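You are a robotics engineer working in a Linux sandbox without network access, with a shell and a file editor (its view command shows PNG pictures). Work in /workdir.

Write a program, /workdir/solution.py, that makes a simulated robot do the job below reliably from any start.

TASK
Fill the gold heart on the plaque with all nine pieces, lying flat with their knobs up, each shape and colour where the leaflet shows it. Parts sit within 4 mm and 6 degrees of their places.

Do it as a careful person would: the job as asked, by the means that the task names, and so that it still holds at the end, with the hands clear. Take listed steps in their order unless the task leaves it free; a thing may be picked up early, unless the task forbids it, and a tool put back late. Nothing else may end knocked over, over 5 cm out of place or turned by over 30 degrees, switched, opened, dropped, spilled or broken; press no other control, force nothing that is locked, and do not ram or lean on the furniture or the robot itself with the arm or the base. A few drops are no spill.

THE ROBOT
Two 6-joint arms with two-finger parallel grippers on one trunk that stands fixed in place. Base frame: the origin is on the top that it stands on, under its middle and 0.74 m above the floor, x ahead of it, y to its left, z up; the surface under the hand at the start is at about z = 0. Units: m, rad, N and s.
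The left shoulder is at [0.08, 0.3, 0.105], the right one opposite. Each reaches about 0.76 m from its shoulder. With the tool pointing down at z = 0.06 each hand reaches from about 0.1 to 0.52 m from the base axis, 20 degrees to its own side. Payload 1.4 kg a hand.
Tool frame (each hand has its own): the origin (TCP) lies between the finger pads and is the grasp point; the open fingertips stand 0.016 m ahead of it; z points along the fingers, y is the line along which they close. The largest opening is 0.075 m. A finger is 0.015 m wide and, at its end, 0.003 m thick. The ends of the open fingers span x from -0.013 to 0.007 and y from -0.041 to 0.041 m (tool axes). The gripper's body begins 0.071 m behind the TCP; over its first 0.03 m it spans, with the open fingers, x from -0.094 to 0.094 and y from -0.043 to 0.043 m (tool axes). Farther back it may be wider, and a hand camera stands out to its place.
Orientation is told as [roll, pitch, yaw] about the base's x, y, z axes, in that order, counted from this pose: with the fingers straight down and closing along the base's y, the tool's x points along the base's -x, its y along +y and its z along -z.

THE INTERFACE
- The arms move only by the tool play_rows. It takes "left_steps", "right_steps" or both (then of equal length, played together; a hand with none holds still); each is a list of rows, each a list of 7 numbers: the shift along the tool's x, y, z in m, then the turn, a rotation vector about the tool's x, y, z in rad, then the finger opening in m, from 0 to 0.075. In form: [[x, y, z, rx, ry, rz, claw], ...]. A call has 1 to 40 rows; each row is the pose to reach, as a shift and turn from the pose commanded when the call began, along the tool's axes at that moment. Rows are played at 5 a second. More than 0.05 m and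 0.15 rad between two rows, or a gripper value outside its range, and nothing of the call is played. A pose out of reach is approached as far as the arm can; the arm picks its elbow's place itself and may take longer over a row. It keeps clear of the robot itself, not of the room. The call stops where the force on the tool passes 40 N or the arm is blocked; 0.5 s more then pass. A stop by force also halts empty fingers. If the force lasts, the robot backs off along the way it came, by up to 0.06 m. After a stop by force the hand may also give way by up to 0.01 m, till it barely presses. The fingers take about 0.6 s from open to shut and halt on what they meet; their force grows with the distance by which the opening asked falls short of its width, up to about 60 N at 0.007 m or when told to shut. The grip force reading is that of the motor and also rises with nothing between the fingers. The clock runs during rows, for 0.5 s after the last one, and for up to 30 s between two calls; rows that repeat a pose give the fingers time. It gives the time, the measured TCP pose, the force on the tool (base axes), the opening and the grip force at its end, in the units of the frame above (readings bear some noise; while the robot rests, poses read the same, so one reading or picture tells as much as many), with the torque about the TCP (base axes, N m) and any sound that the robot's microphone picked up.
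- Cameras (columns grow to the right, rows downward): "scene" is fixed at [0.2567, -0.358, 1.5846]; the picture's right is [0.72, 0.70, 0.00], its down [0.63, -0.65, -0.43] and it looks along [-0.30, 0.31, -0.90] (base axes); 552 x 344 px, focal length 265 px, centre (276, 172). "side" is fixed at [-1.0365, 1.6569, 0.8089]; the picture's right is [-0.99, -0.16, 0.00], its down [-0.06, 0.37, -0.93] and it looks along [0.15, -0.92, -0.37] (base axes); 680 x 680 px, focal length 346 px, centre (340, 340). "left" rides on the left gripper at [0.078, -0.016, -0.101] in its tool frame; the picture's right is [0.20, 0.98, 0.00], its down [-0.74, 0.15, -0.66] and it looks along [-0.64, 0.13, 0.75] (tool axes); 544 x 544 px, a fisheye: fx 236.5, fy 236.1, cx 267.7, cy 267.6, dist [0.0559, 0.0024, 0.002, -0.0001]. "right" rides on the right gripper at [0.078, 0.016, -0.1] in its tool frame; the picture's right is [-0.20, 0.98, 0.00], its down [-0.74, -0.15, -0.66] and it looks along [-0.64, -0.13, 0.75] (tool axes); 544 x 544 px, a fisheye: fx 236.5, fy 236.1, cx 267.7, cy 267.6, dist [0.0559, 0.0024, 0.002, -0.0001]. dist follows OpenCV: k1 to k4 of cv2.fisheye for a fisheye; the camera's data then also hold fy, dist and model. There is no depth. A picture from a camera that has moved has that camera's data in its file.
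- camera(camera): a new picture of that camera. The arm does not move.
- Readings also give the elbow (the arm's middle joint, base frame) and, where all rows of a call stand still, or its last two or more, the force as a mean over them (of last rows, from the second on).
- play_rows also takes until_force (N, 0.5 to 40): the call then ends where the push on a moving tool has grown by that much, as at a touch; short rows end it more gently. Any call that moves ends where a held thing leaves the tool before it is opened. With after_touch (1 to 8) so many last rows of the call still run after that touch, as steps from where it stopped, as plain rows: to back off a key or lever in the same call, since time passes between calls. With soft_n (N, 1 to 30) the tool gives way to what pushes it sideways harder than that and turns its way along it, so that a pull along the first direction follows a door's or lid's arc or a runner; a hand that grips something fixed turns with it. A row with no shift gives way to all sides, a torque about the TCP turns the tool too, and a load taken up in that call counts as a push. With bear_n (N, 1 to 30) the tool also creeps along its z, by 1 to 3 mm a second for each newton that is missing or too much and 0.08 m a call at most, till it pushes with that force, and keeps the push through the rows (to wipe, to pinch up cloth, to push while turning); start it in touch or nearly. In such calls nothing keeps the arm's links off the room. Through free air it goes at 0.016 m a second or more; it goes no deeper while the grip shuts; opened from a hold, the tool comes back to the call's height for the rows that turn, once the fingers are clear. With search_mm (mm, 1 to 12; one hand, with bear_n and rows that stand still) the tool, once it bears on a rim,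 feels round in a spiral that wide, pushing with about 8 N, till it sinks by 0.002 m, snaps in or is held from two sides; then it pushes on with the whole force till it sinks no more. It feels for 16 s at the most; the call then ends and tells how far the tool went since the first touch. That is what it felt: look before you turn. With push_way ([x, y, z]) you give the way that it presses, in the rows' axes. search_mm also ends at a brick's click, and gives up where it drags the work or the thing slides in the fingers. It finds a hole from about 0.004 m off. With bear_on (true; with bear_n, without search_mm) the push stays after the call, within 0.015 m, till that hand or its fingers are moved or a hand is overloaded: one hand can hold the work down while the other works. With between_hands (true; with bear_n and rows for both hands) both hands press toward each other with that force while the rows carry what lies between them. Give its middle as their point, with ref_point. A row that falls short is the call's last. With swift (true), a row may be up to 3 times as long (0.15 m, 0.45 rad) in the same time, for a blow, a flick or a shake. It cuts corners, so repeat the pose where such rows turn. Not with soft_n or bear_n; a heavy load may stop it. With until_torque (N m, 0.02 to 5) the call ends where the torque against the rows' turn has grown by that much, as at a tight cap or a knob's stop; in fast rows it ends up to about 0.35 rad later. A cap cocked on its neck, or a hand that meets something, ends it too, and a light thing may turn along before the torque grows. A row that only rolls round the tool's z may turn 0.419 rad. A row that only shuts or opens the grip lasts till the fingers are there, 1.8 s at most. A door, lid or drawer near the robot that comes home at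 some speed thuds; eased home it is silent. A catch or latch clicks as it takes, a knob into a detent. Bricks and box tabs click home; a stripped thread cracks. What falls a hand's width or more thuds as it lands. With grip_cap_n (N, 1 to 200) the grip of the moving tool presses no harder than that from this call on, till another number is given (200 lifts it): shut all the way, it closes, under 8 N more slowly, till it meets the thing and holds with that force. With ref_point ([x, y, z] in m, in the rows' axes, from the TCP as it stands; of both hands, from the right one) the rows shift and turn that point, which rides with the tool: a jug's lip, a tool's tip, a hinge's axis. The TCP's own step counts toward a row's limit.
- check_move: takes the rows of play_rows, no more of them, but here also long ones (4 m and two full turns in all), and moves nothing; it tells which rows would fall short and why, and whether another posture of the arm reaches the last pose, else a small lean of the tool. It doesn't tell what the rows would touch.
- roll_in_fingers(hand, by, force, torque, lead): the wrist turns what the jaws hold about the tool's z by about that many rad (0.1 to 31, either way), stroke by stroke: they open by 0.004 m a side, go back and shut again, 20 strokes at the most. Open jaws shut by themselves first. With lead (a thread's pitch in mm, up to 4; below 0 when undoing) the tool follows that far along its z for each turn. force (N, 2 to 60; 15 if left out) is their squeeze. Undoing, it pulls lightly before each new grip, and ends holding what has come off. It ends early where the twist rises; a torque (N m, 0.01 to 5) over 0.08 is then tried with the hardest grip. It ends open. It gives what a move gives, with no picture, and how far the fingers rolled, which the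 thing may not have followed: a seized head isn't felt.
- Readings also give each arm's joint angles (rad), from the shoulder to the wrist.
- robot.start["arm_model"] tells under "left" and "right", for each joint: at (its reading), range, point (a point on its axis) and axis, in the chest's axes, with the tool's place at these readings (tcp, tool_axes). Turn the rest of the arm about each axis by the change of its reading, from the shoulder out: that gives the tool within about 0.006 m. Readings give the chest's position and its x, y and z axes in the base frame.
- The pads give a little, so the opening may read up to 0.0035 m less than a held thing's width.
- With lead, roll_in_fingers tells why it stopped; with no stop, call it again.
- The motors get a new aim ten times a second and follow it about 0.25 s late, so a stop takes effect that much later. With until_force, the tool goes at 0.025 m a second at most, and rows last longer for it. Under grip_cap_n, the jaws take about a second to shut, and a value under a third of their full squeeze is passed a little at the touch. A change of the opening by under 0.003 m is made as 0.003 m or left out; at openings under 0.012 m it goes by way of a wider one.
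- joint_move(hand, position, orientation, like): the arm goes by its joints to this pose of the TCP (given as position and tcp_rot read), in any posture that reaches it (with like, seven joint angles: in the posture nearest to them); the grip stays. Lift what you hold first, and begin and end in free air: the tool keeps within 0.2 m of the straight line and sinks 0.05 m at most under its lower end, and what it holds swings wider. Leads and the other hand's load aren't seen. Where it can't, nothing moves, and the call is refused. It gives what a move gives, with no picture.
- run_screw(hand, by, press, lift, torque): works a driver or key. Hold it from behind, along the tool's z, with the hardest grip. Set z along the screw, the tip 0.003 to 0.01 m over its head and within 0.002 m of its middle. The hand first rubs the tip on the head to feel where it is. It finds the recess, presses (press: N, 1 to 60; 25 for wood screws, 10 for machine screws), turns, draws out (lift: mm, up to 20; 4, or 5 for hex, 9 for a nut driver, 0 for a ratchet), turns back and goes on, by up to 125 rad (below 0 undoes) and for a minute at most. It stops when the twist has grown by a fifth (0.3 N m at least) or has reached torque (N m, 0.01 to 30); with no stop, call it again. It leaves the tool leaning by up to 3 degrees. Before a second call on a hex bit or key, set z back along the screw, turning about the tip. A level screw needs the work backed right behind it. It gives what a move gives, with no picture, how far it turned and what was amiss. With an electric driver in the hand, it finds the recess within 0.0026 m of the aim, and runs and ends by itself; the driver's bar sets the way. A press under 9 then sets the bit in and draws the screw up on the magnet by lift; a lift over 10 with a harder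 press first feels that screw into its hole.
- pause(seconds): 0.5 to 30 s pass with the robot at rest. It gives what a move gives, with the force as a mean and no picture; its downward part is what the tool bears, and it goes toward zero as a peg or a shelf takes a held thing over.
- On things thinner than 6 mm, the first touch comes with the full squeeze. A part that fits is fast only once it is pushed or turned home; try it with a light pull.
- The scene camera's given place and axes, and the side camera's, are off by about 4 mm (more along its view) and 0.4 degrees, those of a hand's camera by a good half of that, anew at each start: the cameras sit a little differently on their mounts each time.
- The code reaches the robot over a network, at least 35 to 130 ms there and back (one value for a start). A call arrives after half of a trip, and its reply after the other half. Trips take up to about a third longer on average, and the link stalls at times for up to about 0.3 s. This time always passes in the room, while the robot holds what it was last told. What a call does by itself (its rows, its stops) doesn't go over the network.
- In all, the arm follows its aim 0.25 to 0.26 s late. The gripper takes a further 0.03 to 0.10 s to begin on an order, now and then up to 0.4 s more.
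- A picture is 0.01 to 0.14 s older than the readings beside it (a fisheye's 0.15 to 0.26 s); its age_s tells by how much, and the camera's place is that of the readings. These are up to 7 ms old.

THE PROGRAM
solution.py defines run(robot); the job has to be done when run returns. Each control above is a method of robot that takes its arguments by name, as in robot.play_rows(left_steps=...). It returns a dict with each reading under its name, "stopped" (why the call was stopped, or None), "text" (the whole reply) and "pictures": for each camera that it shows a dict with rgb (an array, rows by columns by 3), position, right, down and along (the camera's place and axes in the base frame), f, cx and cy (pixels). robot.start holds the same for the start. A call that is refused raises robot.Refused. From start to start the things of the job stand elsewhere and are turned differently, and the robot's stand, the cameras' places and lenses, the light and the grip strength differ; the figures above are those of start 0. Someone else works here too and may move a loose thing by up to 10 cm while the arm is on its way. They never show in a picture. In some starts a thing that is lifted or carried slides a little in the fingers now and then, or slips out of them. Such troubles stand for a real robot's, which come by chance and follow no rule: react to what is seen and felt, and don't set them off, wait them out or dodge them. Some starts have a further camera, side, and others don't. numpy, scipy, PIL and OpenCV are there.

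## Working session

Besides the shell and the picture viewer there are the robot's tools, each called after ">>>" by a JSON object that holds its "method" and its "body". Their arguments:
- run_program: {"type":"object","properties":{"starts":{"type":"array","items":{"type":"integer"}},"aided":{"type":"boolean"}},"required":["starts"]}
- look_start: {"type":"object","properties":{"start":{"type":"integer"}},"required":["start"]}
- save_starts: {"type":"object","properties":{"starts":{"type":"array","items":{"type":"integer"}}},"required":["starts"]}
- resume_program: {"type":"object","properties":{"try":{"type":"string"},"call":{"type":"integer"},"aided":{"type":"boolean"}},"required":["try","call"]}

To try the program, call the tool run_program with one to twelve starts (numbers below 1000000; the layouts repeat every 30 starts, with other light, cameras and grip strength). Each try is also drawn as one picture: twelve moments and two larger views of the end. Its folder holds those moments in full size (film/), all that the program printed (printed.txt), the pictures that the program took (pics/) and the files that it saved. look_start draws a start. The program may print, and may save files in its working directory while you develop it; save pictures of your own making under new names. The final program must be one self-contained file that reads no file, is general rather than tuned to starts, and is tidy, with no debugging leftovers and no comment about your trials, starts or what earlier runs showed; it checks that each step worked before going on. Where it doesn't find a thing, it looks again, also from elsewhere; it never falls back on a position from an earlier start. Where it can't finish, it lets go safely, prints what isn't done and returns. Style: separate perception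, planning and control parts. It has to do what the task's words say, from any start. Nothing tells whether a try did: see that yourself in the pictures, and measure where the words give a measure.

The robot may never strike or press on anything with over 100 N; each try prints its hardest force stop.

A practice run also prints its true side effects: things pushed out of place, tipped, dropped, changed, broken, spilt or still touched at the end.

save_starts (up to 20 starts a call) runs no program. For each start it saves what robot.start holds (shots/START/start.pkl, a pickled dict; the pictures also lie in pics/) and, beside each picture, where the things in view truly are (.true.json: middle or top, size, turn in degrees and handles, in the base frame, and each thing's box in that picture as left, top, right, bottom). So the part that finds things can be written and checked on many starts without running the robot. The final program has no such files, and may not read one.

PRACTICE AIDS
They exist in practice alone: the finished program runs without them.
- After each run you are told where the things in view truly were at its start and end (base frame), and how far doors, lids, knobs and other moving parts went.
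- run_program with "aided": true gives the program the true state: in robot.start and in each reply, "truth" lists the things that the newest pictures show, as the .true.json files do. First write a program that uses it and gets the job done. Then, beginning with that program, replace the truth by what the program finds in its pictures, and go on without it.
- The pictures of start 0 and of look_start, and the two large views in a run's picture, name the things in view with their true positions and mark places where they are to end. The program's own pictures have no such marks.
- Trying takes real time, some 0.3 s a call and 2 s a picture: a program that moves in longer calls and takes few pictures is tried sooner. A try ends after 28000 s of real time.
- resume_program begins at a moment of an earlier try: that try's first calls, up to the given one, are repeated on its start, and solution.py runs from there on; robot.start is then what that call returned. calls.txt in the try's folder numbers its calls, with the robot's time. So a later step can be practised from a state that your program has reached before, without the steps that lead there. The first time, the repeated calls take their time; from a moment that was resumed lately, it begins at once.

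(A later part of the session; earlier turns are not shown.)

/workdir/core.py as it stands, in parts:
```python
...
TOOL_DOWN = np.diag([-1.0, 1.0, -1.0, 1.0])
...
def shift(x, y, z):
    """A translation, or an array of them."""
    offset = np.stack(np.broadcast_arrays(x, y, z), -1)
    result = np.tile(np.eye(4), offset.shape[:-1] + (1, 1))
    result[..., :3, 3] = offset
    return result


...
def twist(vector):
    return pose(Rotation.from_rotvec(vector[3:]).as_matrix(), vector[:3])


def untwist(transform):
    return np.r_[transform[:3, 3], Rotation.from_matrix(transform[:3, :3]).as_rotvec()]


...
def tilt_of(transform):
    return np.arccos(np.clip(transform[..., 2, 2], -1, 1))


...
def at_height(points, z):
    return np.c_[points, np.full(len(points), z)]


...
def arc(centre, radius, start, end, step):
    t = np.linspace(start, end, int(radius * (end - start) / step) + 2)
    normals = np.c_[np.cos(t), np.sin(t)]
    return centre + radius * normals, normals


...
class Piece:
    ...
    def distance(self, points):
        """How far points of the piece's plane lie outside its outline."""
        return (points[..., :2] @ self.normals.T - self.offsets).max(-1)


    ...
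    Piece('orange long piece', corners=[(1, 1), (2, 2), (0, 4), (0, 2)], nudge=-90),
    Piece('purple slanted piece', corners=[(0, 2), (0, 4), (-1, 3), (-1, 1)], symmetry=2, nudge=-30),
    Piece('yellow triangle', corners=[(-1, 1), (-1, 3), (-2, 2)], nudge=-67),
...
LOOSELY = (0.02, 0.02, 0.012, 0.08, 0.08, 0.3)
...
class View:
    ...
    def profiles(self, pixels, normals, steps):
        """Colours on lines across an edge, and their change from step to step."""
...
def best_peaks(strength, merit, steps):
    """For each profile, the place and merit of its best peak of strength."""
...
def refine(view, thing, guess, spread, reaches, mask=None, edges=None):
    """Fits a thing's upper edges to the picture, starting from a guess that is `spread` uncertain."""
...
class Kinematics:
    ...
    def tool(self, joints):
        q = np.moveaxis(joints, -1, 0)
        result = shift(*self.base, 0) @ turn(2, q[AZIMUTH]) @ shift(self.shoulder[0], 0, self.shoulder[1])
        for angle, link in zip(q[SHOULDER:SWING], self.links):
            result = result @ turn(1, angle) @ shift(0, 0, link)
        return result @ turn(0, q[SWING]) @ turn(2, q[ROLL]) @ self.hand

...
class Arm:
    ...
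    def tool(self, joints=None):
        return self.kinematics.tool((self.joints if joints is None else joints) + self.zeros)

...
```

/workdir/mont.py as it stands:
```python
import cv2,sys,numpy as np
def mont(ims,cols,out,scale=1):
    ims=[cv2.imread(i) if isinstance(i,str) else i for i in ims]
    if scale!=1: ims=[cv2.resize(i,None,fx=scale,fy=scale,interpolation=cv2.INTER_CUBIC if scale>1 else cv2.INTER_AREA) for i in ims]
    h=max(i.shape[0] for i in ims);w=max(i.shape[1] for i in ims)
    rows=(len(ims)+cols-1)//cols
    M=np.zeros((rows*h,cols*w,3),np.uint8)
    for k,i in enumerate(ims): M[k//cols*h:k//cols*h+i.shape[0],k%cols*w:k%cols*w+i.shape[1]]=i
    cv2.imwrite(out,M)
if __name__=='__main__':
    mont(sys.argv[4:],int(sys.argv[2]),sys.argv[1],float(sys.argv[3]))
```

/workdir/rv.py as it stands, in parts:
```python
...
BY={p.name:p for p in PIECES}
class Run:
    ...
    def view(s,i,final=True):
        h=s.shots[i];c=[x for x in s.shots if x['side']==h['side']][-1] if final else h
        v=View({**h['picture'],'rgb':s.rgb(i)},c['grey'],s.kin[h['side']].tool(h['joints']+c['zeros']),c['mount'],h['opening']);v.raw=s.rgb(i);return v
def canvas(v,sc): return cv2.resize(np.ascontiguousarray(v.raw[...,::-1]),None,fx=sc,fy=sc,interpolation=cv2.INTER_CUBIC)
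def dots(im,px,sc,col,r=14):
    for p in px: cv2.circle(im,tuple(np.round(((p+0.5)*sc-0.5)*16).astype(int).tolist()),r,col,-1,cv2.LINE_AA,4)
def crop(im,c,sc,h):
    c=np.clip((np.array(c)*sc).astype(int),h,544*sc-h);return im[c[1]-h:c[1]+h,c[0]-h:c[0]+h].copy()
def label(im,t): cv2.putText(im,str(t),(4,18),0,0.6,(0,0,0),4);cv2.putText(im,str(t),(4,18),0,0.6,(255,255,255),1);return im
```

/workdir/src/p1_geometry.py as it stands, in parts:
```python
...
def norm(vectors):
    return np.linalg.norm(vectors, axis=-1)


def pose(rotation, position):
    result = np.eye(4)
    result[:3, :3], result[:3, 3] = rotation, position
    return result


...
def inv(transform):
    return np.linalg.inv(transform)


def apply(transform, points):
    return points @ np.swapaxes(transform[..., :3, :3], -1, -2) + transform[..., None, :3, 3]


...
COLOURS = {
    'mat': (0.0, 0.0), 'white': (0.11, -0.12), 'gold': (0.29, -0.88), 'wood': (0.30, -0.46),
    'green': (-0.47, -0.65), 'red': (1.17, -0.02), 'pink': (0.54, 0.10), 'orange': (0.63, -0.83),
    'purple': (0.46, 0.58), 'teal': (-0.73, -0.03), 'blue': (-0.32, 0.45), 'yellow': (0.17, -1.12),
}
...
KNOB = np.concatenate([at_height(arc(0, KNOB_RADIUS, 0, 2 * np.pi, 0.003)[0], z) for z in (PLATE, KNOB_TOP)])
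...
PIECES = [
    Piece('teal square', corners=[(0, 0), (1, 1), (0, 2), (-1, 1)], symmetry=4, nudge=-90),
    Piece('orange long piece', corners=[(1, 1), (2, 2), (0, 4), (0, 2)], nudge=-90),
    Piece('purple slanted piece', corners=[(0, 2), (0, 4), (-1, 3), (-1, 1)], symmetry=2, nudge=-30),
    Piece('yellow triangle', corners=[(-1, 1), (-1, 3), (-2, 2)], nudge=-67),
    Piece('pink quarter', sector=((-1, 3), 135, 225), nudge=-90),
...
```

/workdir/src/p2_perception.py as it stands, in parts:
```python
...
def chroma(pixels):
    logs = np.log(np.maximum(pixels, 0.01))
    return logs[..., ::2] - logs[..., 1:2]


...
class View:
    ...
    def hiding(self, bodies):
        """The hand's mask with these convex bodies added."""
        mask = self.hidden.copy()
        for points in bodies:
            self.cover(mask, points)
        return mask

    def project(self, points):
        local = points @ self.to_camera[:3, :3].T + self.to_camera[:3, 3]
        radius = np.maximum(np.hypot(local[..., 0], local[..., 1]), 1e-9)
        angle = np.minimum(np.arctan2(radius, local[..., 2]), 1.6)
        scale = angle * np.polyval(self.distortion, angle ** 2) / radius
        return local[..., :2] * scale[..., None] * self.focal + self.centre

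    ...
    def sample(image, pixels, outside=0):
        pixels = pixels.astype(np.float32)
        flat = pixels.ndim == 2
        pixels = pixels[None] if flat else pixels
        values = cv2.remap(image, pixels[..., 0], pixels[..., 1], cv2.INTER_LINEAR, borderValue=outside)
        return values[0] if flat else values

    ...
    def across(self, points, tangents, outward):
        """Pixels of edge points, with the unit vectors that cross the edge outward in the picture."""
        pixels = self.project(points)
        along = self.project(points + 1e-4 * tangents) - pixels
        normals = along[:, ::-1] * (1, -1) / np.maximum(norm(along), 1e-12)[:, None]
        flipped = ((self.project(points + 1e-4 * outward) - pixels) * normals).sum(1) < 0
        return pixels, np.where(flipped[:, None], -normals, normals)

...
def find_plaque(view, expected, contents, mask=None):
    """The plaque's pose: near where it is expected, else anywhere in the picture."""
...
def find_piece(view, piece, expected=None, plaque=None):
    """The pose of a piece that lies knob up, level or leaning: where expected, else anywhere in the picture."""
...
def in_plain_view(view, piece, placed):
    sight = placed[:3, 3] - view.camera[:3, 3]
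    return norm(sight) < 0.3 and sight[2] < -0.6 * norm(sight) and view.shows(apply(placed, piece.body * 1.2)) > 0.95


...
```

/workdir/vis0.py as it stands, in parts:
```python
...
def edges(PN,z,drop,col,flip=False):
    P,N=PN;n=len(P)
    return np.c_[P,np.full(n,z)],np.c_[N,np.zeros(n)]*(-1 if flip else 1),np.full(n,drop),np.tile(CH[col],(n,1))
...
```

View /workdir/v/a.png

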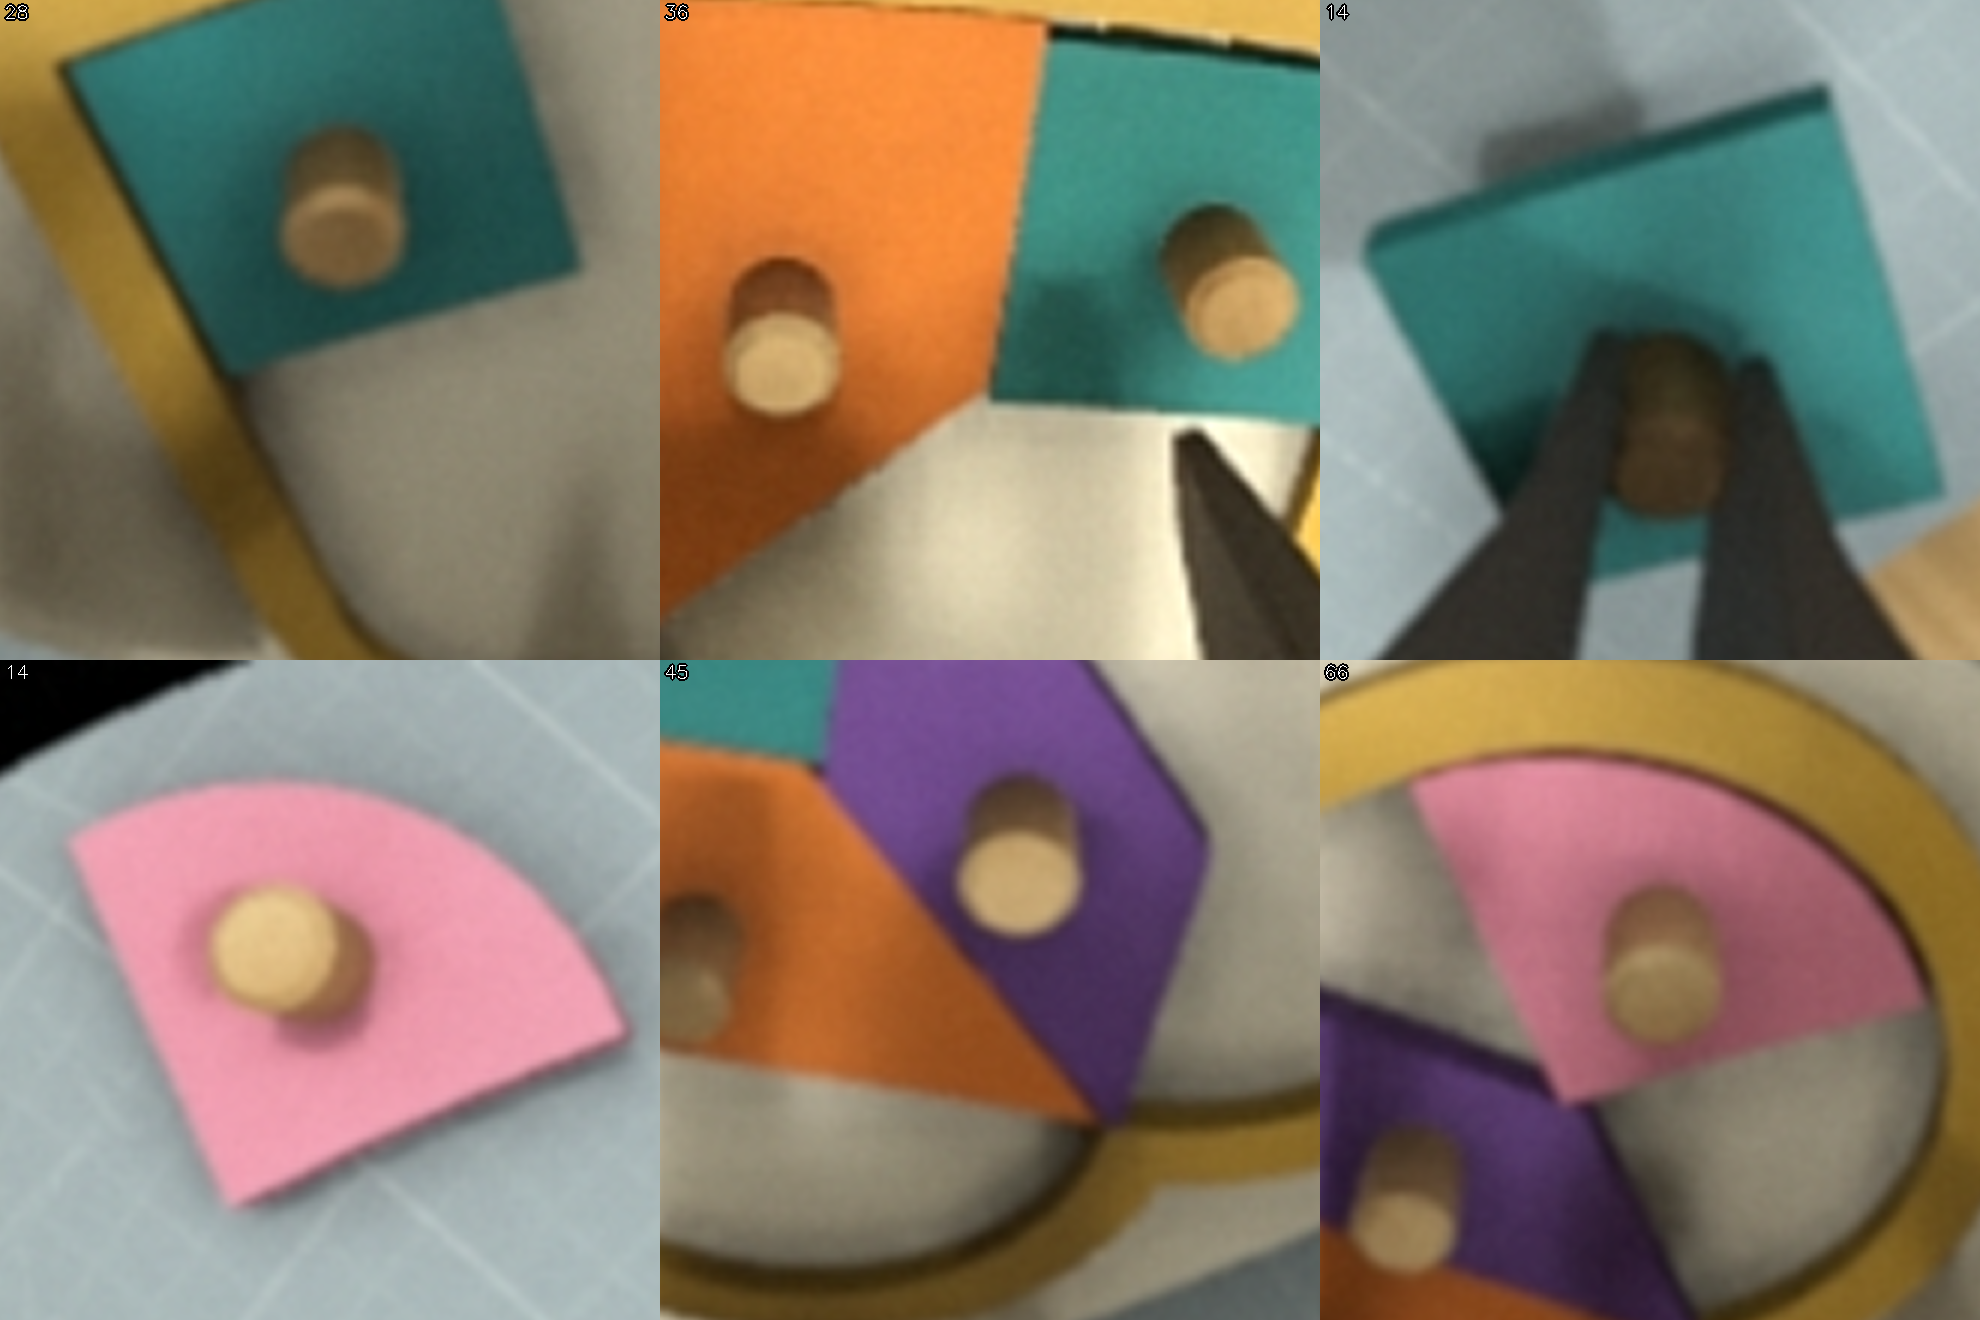

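```bash
cd /workdir; cat > q.py <<'E'
from rv import *
r=Run('011')
rows=[];zs=[]
for i in range(6,len(r.shots)):
    h=r.shots[i];v=r.view(i)
    seated={BY[n]:t for n,t in h['seated'].items()}
    pl=find_plaque(v,h['plaque'],seated) if h['plaque'] is not None else None
    things={BY[n]:t for n,t in r.shots[min(i+1,len(r.shots)-1)]['loose'].items()}
    for p,t in things.items():
        if not in_plain_view(v,p,t): continue
        f=find_piece(v,p,t,h['plaque'])
        if not f or f.quality<0.85: continue
        d=norm(f.pose[:3,3]-v.camera[:3,3])
        if pl and d<0.22: zs.append((p.name,i,d,(inv(pl.pose)@f.pose)[2,3]*1e3+13+7))
        if d>0.2: continue
        e=p.edges;R=f.pose[:3,:3];pts=apply(f.pose,e.points)
        px,n=v.across(pts,np.cross(Z,e.normals)@R.T,e.normals@R.T)
        a=((v.project(pts-0.001*R[:,2])-px)*n).sum(1);b=-((v.project(pts-0.001*e.normals@R.T)-px)*n).sum(1)
        steps=np.arange(-6,16,0.25)
        g=px[:,None]+steps[:,None]*n[:,None]
        col=v.sample(v.image,g);free=(v.sample(v.hiding([apply(f.pose,KNOB)]),g,1)==0).all(1)
        for k in np.flatnonzero(free):
            c=col[k];ch=chroma(c)
            if norm(ch[-1])>0.15: continue
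            # colourfulness relative to the mat
            gr=norm(c[2:]-c[:-2]);s=steps[1:-1]
            out=norm(chroma(c)[1:-1]-COLOURS[p.colour])>0.5*norm(np.array(COLOURS[p.colour]))
            if not out.any(): continue
            j=out.argmax();lo,hi=max(j-6,0),j+6
            j=lo+gr[lo:hi].argmax()
            rows.append((a[k],b[k],s[j],PIECES.index(p)))
rows=np.array(rows);pickle.dump((rows,zs),open('q.pkl','wb'))
import collections
d=collections.defaultdict(list)
for n,i,dist,z in zs: d[n].append(z)
for n in d: print(n,len(d[n]),np.median(d[n]).round(2),np.std(d[n]).round(2))
print(len(rows))
ratio=rows[:,0]/rows[:,1]
for lo in np.arange(-1,1.3,0.1):
    m=(ratio>lo)&(ratio<lo+0.1)
    if m.sum()>5: print(round(lo+0.05,2),m.sum(),np.percentile(rows[m,2]/rows[m,1],[25,50,75]).round(2).tolist())
E
time python3 q.py
```

```text
pink quarter 1 9.23 0.0
blue quarter 4 14.69 7.84
red quarter 1 10.26 0.0
green wedge 7 30.88 11.18
pink wedge 2 28.75 0.56
798
-0.95 14 [-0.22, 0.0, 0.16]
-0.75 8 [-0.05, 0.0, 0.17]
-0.55 57 [0.0, 0.0, 0.21]
-0.45 57 [-0.22, 0.0, 0.0]
-0.35 51 [-0.2, 0.0, 0.19]
-0.25 41 [-0.19, 0.0, 0.18]
-0.15 128 [-0.19, 0.0, 0.18]
-0.05 15 [-0.08, 0.0, 0.18]
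0.05 85 [0.0, 0.18, 0.36]
0.15 24 [0.0, 0.0, 0.39]
0.25 166 [1.08, 1.6, 1.77]
0.35 24 [1.5, 2.05, 2.1]
0.45 20 [2.3, 2.36, 2.6]
0.55 60 [2.97, 3.17, 3.42]
0.65 24 [3.9, 4.07, 4.26]
0.75 21 [4.56, 4.76, 4.95]
real	0m22.538s
user	0m22.165s
sys	0m0.540s
```

```bash
cd /workdir; cat > q.py <<'E'
from rv import *
r=Run('011')
for i,(p,g) in r.held.items():
    s=r.shots[i];cam=inv(g)@s['mount'];print(i,p.name[:9],s['side'][0],np.round(cam[:3,3]*1e3),round(np.degrees(np.arctan2(norm(cam[:2,3]),cam[2,3]))),round(s['opening']*1e3,1),end=' | ')
E
python3 q.py; sed -n 150,420p runs/011_start28/printed.txt | grep -v -e crossing -e look -e 'held change' | cut -c1-220
```

```text
14 teal squa l [-75. -33. 126.] 33 11.5 | 15 teal squa l [-75. -34. 126.] 33 11.5 | 16 teal squa l [-74. -34. 126.] 33 11.5 | 17 teal squa l [-74. -34. 126.] 33 11.5 | 18 teal squa l [-73. -37. 123.] 34 11.5 | 19 teal squa l [-74. -35. 126.] 33 11.5 | 20 teal squa l [-74. -35. 126.] 33 11.5 | 21 teal squa l [-74. -39. 121.] 35 11.5 | 22 teal squa l [-74. -35. 126.] 33 11.5 | 23 teal squa l [-74. -35. 126.] 33 11.5 | 24 teal squa l [-73. -37. 124.] 33 11.5 | 25 teal squa l [-74. -35. 126.] 33 11.5 | 26 teal squa l [-74. -35. 127.] 33 11.5 | 27 teal squa l [-74. -37. 125.] 33 11.5 | 31 orange lo r [ 59. -53. 122.] 33 11.5 | 32 orange lo r [ 61. -52. 121.] 33 11.5 | 33 orange lo r [ 60. -52. 121.] 33 11.5 | 34 orange lo r [ 60. -52. 121.] 33 11.5 | 35 orange lo r [ 60. -52. 122.] 33 11.5 | 39 purple sl l [ 46.  67. 126.] 33 11.5 | 40 purple sl l [-47. -66. 126.] 33 11.5 | 41 purple sl l [-46. -66. 126.] 33 11.5 | 42 purple sl l [-47. -68. 124.] 34 11.5 | 43 purple sl l [-47. -67. 125.] 33 11.5 | 44 purple sl l [-45. -68. 124.] 33 11.5 | 57 pink quar l [-74. -34. 125.] 33 11.5 | 58 pink quar l [-72. -46. 115.]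 37 11.5 | 59 pink quar l [-74. -43. 118.] 36 11.5 | 60 pink quar l [-74. -39. 121.] 35 11.5 | 61 pink quar l [-76. -43. 115.] 37 11.5 | 62 pink quar l [-74. -43. 119.] 36 11.5 | 63 pink quar l [-72. -38. 124.] 33 11.5 | 64 pink quar l [-73. -40. 121.] 35 11.5 | 65 pink quar l [-73. -33. 126.] 32 11.5 | 69 red quart r [ 80. -65.  99.] 46 11.5 | 70 red quart r [ 81. -65.  99.] 46 11.5 | 71 red quart r [ 81. -64.  99.] 46 11.5 | 72 red quart r [ 81. -64.  99.] 46 11.5 | 73 red quart r [ 81. -65.  99.] 46 11.5 | 74 red quart r [ 81. -65.  99.] 47 11.5 | 78 blue quar l [ -5. -81. 125.] 33 11.5 | 79 blue quar l [ -5. -80. 126.] 32 11.5 | 80 blue quar l [ -5. -79. 126.] 32 11.5 | 81 blue quar l [ -5. -80. 126.] 33 11.5 | 87 blue quar r [ 42. -65. 124.] 32 11.5 | 88 blue quar r [ 42. -66. 123.] 32 11.5 | 89 blue quar r [ 42. -66. 123.] 32 11.5 | 90 blue quar r [ 42. -69. 118.] 34 11.5 | 91 blue quar r [ 42. -70. 116.] 35 11.5 | 92 blue quar r [ 41. -72. 113.] 36 11.5 | 93 blue quar r [ 42. -66. 122.] 33 11.5 | 110 pink wedg l [-82. -14. 107.] 38 11.5 | 115 pink wedg l [-47. -72. 121.] 35 11.5 | 116 pink wedg l [-50. -69. 124.] 35 11.5 | 117 pink wedg l [-54. -65. 124.] 34 11.5 | 118 pink wedg l [-55. -63. 124.] 34 11.5 | 119 pink wedg l [-57. -65. 121.] 35 11.5 | 120 pink wedg l [-58. -63. 122.] 35 11.5 | 121 pink wedg l [-56. -63. 123.] 34 11.5 | 122 pink wedg l [-54. -68. 122.] 35 11.5 | 123 pink wedg l [-54. -64. 123.] 34 11.5 | 124 pink wedg l [-55. -67. 122.] 35 11.5 | 125 pink wedg l [-54. -64. 123.] 34 11.5 | 126 pink wedg l [-54. -65. 123.] 35 11.5 | 127 pink wedg l [-55. -67. 122.] 35 11.5 | 128 pink wedg l [-56. -64. 123.] 35 11.5 | 129 pink wedg l [-56. -65. 122.] 35 11.5 | 130 pink wedg l [-53. -67. 122.] 35 11.5 | 131 pink wedg l [-53. -67. 122.] 35 11.5 | 132 pink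 wedg l [-54. -69. 121.] 36 11.5 | 138 green wed l [-78. -13. 127.] 32 11.5 | [196 p75 389s] down [  1.1  -0.    1.5 -18.6 -18.7  -4. ]
[200 p76 394s] seated {'teal square': array([-1.2, -0.1, -3. ]), 'orange long piece': array([-0.2,  0.2, -5.8]), 'pink quarter': array([-0.2, -0.8,  1.9])}
[200 p76 394s] blue quarter left spot None cost 0.13
[205 p78 407s] grasp miss [-0.4 -2.2 -1.7]
[210 p80 414s] entry [0.  0.2 0.  0.  0.  0. ] play 0.66
[216 p83 422s] SETBACK the blue quarter is not in the fingers
[221 p84 435s] blue quarter right spot None cost 0.02
[225 p86 442s] grasp miss [ 2.9 -0.   1.2]
[227 p87 444s] grasp miss [1.5 0.2 1.7]
[232 p89 450s] entry [-1.  0.  0.  0.  0.  0.] play 1.5
[243 p94 465s] down [ -0.6   1.5   2.6  32.4  14.8 -25.1]
[244 p94 468s] nudged [-1.8 -1.1 10.9  8.4 11.5  1.8]
[248 p95 473s] seated {'teal square': array([-1.9, -0.3,  0.4]), 'orange long piece': array([-1.6, -1. , -4.2])}
[248 p95 473s] pink wedge left spot None cost 2.21
[253 p97 486s] grasp miss [ 7.4 -1.9  0.8]
[255 p98 489s] grasp miss [ 2.5  1.5 -0.2]
[258 p99 493s] SETBACK the pink wedge is not in the fingers
[262 p100 499s] pink wedge left spot None cost 2.2
[266 p102 505s] grasp miss [ 1.7 -2.  -4.2]
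[268 p103 507s] grasp miss [-3.5 -1.1 -1.8]
[270 p104 510s] grasp miss [-1.4 -0.5 -2.1]
[273 p105 514s] SETBACK the pink wedge is not in the fingers
[277 p106 519s] pink wedge left spot None cost 2.23
[281 p108 526s] grasp miss [ 1.8 -1.2 -2.8]
[283 p109 528s] grasp miss [ 1.4 -1.5 -3.7]
[285 p110 531s] grasp miss [ 0.3 -1.3 -1.4]
[290 p112 539s] SETBACK the pink wedge is not in the fingers
[294 p113 546s] pink wedge left spot None cost 0.15
[298 p115 554s] grasp miss [ 0.3 -0.9 -0.8]
[303 p117 559s] entry [1.8 0.  0.  0.  0.  0. ] play 0.43
[316 p121 580s] down [ -1.   -0.9   3.8 -16.9  35.3   7.4]
[330 p125 601s] down [-1.  -1.4  3.9 -6.3 13.8  4.7]
[341 p128 618s] down [ -0.5  -1.2   3.8 -40.1  19.1  -5.8]
[363 p133 654s] down [ -1.2  -1.5   3.4 -25.6  18.   -2.1]
[365 p133 661s] nudged [-0.9 -0.   5.1 -2.6 -0.1 -2. ]
[369 p134 666s] seated {'teal square': array([-0.7, -0.1, -2. ]), 'pink quarter': array([ 0.2, -0.4, -1.1]), 'red quarter': array([ 0.4,  1. , -5.4]), 'pink wedge': array([ 1.8,  0.4, -4.8])}
[369 p134 666s] green wedge left spot None cost 0.19
[373 p136 674s] grasp miss [-0.1 -0.5 -2.8]
[375 p137 676s] grasp miss [-2.3  1.  -2.6]
[377 p138 679s] grasp miss [-1.4  0.5 -1.8]
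[382 p140 686s] SETBACK the green wedge is not in the fingers
[387 p141 699s] green wedge left spot None cost 0.6
[390 p142 709s] SETBACK the green wedge is not where it was
[393 p143 719s] green wedge left spot None cost 0.59
[396 p144 728s] SETBACK the green wedge is not where it was
[399 p145 739s] green wedge left spot None cost 0.58
[402 p146 748s] SETBACK the green wedge is not where it was
[405 p147 758s] green wedge left spot None cost 0.6
[408 p148 768s] SETBACK the green wedge is not where it was
[409 p148 774s] zeros [array([-8.2,  0.3, -8.6, 17.5, -5.5,  6.1]), array([-8.8,  4.9, -1.7, 51.1, 33.1, 51.8])] real 469.54 cpu 73.14
```

```bash
cd /workdir; cat > q.py <<'E'
from rv import *
r=Run('011')
ims=[]
for idx,c in (((69,70),(278,245)),((78,79),(262,235)),((87,),(275,235)),((98,),(262,240)),((110,),(262,240)),((39,),(262,235))):
    v=r.view(idx[0]);v.raw=np.clip(255*(v.raw/255.)**0.7,0,255).astype(np.uint8);im=canvas(v,6);ims.append(label(crop(im,c,6,330),idx[0]))
cv2.imwrite('v/a.png',np.vstack([np.hstack(ims[:3]),np.hstack(ims[3:])]))
E
python3 q.py
```

```text
(no output)
```

View /workdir/v/a.png

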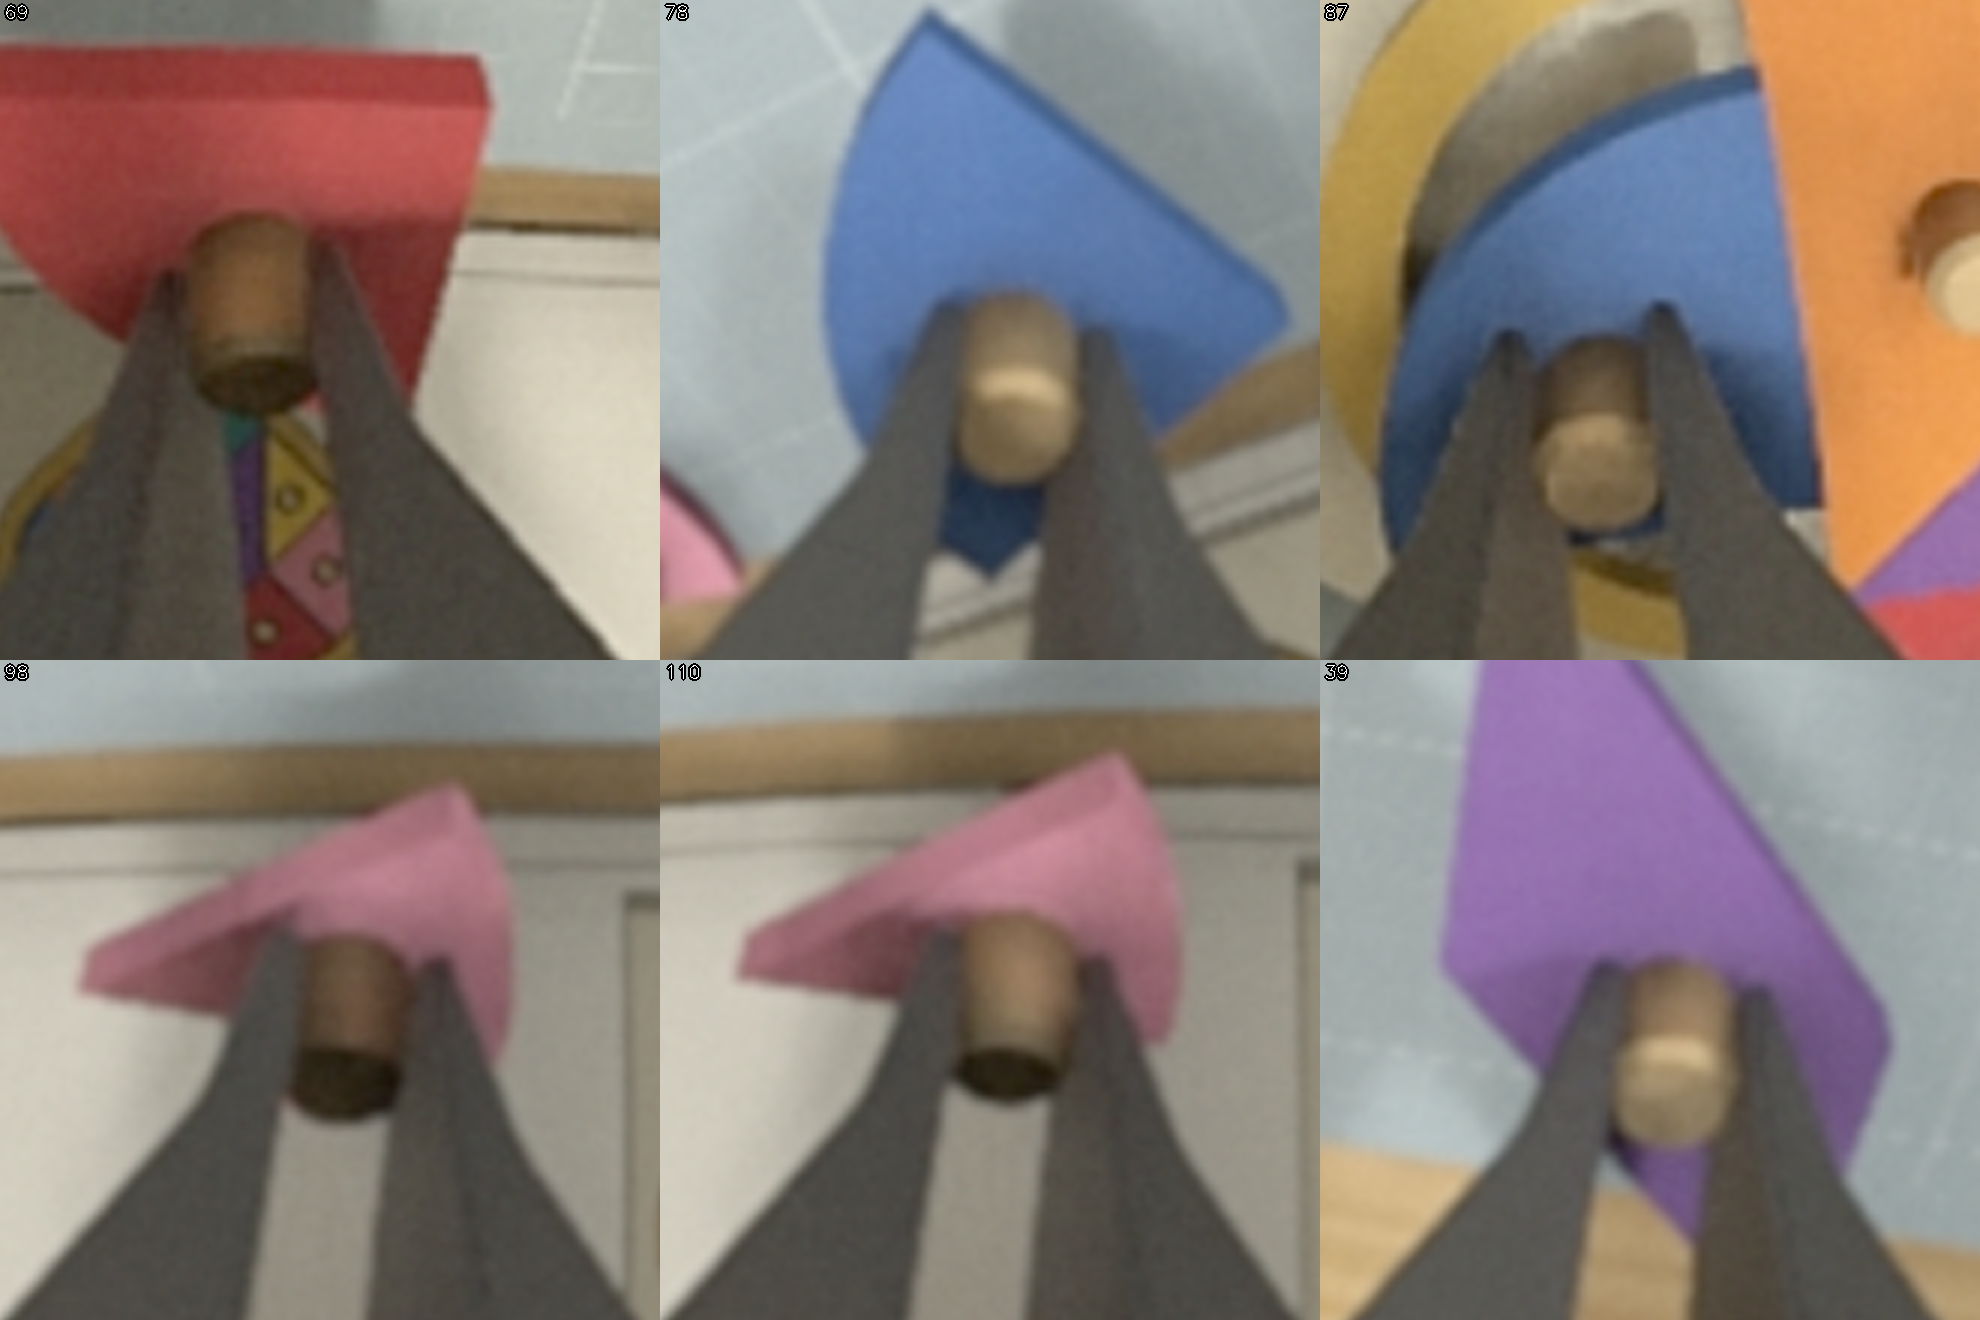

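```bash
cd /workdir; cat > q.py <<'E'
from rv import *
import core
r=Run('011')
def edgepts(v,p,T,t,k,reach):
    e=p.edges;R=T[:3,:3];top=e.points*(1,1,0);bot=top-k*e.normals-(0,0,t)
    mask=v.hiding([apply(T,KNOB-(0,0,0.007))])
    px,n=v.across(apply(T,top),np.cross(Z,e.normals)@R.T,e.normals@R.T)
    pb=v.project(apply(T,bot));wall=((pb-px)*n).sum(1)
    ok=p.distance(bot)<-0.9*k
    out=[]
    steps=np.arange(-reach-3,reach+3.01,0.5)
    for kind,m,P in (('top',wall<-0.3,px),('crease',wall>3,px),('bot',(wall>3)&ok,pb)):
        if not m.any(): continue
        grid,inner,change=v.profiles(P[m],n[m],steps)
        free=(v.sample(mask,grid,1)==0).all(1)
        s=norm(change);off,mer=best_peaks(s,s*np.exp(-0.5*(steps[6:-6]/reach)**2),steps[6:-6])
        g=free&(mer>0.08)
        for j,o in zip(np.flatnonzero(m)[g],off[g]): out.append((kind=='bot',j,P[j]+o*n[j],n[j]))
    return out
data=[]
for i in (14,15,31,39,57,69,70,78,79,87,110,115,138):
    p,g=r.held[i];v=r.view(i);data.append([v,p,v.tool@g@shift(0,0,0.007),i])
for i,name in ((13,'teal square'),(30,'orange long piece'),(38,'purple slanted piece'),(56,'pink quarter'),(68,'red quarter'),(77,'blue quarter')):
    v=r.view(i);data.append([v,BY[name],r.shots[i]['loose'][name]@shift(0,0,0.007),i]);data[-1][2]=refine(v,BY[name],data[-1][2]@shift(0,0,-0.007),LOOSELY,(8,5,3,2)).pose@shift(0,0,0.007)
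t,k=0.009,0.0015
for reach in (3,2,2,1.5):
    obs=[edgepts(v,p,T,t,k,reach) for v,p,T,i in data]
    obs=[[np.array(c) for c in zip(*o)] for o in obs]
    def res(x):
        o=[]
        for n,((v,p,T,i),(isb,j,f,nn)) in enumerate(zip(data,obs)):
            P=p.edges.points[j]*(1,1,0)-isb[:,None]*(x[1]*p.edges.normals[j]+(0,0,x[0]))
            o.append(((v.project(apply(T@twist(x[2+6*n:8+6*n]),P))-f)*nn).sum(1));o.append(x[2+6*n:8+6*n]/(.02,.02,.02,.2,.2,.2))
        return np.concatenate(o)
    s=least_squares(res,np.r_[t,k,np.zeros(6*len(data))],loss='cauchy',f_scale=0.3,x_scale=0.001);x=s.x
    t,k=x[:2]
    for n,d in enumerate(data): d[2]=d[2]@twist(x[2+6*n:8+6*n])
    print(reach,t*1e3,k*1e3,np.median(np.abs(s.fun)),np.sqrt(np.diag(np.linalg.inv(s.jac.T@s.jac))[:2])*0.2e3*10)
ims=[]
for v,p,T,i in data[:12]:
    im=canvas(v,6);e=p.edges;top=e.points*(1,1,0);bot=top-k*e.normals-(0,0,t)
    dots(im,v.project(apply(T,top)),6,(255,255,255));dots(im,v.project(apply(T,bot)),6,(0,255,255))
    ring=arc(0,0.00625,0,6.3,0.002)[0]
    for z in (0,0.015): dots(im,v.project(apply(T,at_height(ring,z))),6,(0,255,0))
    ims.append(label(crop(im,v.project(T[None,:3,3])[0],6,250),i));print(i,p.name,untwist(inv(v.tool@TOOL_DOWN)@T)[:3]*1e3,round(tilt_of(T),3))
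cv2.imwrite('v/a.png',np.vstack([np.hstack(ims[4*j:4*j+4]) for j in range(3)]))
E
time python3 q.py
```

```text
3 7.72180640937441 0.5088525136441417 0.08028235564655811 [1.  0.5]
2 7.660718825892363 0.4831640043164122 0.07156840460425132 [0.9 0.5]
2 7.661537921827482 0.4768691245232148 0.07262317473302705 [1.  0.5]
1.5 7.630269716689163 0.4687909743894736 0.0737198716830827 [0.9 0.5]
14 teal square [  1.4   0.4 -20.6] 0.004
15 teal square [  1.8   0.3 -21.2] 0.035
31 orange long piece [  1.4  -0.2 -19.4] 0.009
39 purple slanted piece [  0.7   0.2 -20.6] 0.018
57 pink quarter [  3.    0.2 -17.6] 0.016
69 red quarter [ -3.2  -0.2 -20.8] 0.007
70 red quarter [ -3.1  -0.2 -21.1] 0.011
78 blue quarter [ -3.7   0.3 -16.3] 0.068
79 blue quarter [ -4.1   0.3 -15.8] 0.048
87 blue quarter [  3.2  -0.2 -18.5] 0.03
110 pink wedge [-11.8  -3.6  -8.2] 0.077
115 pink wedge [  1.6  -0.1 -20. ] 0.164
real	0m12.011s
user	0m17.744s
sys	0m0.380s
```

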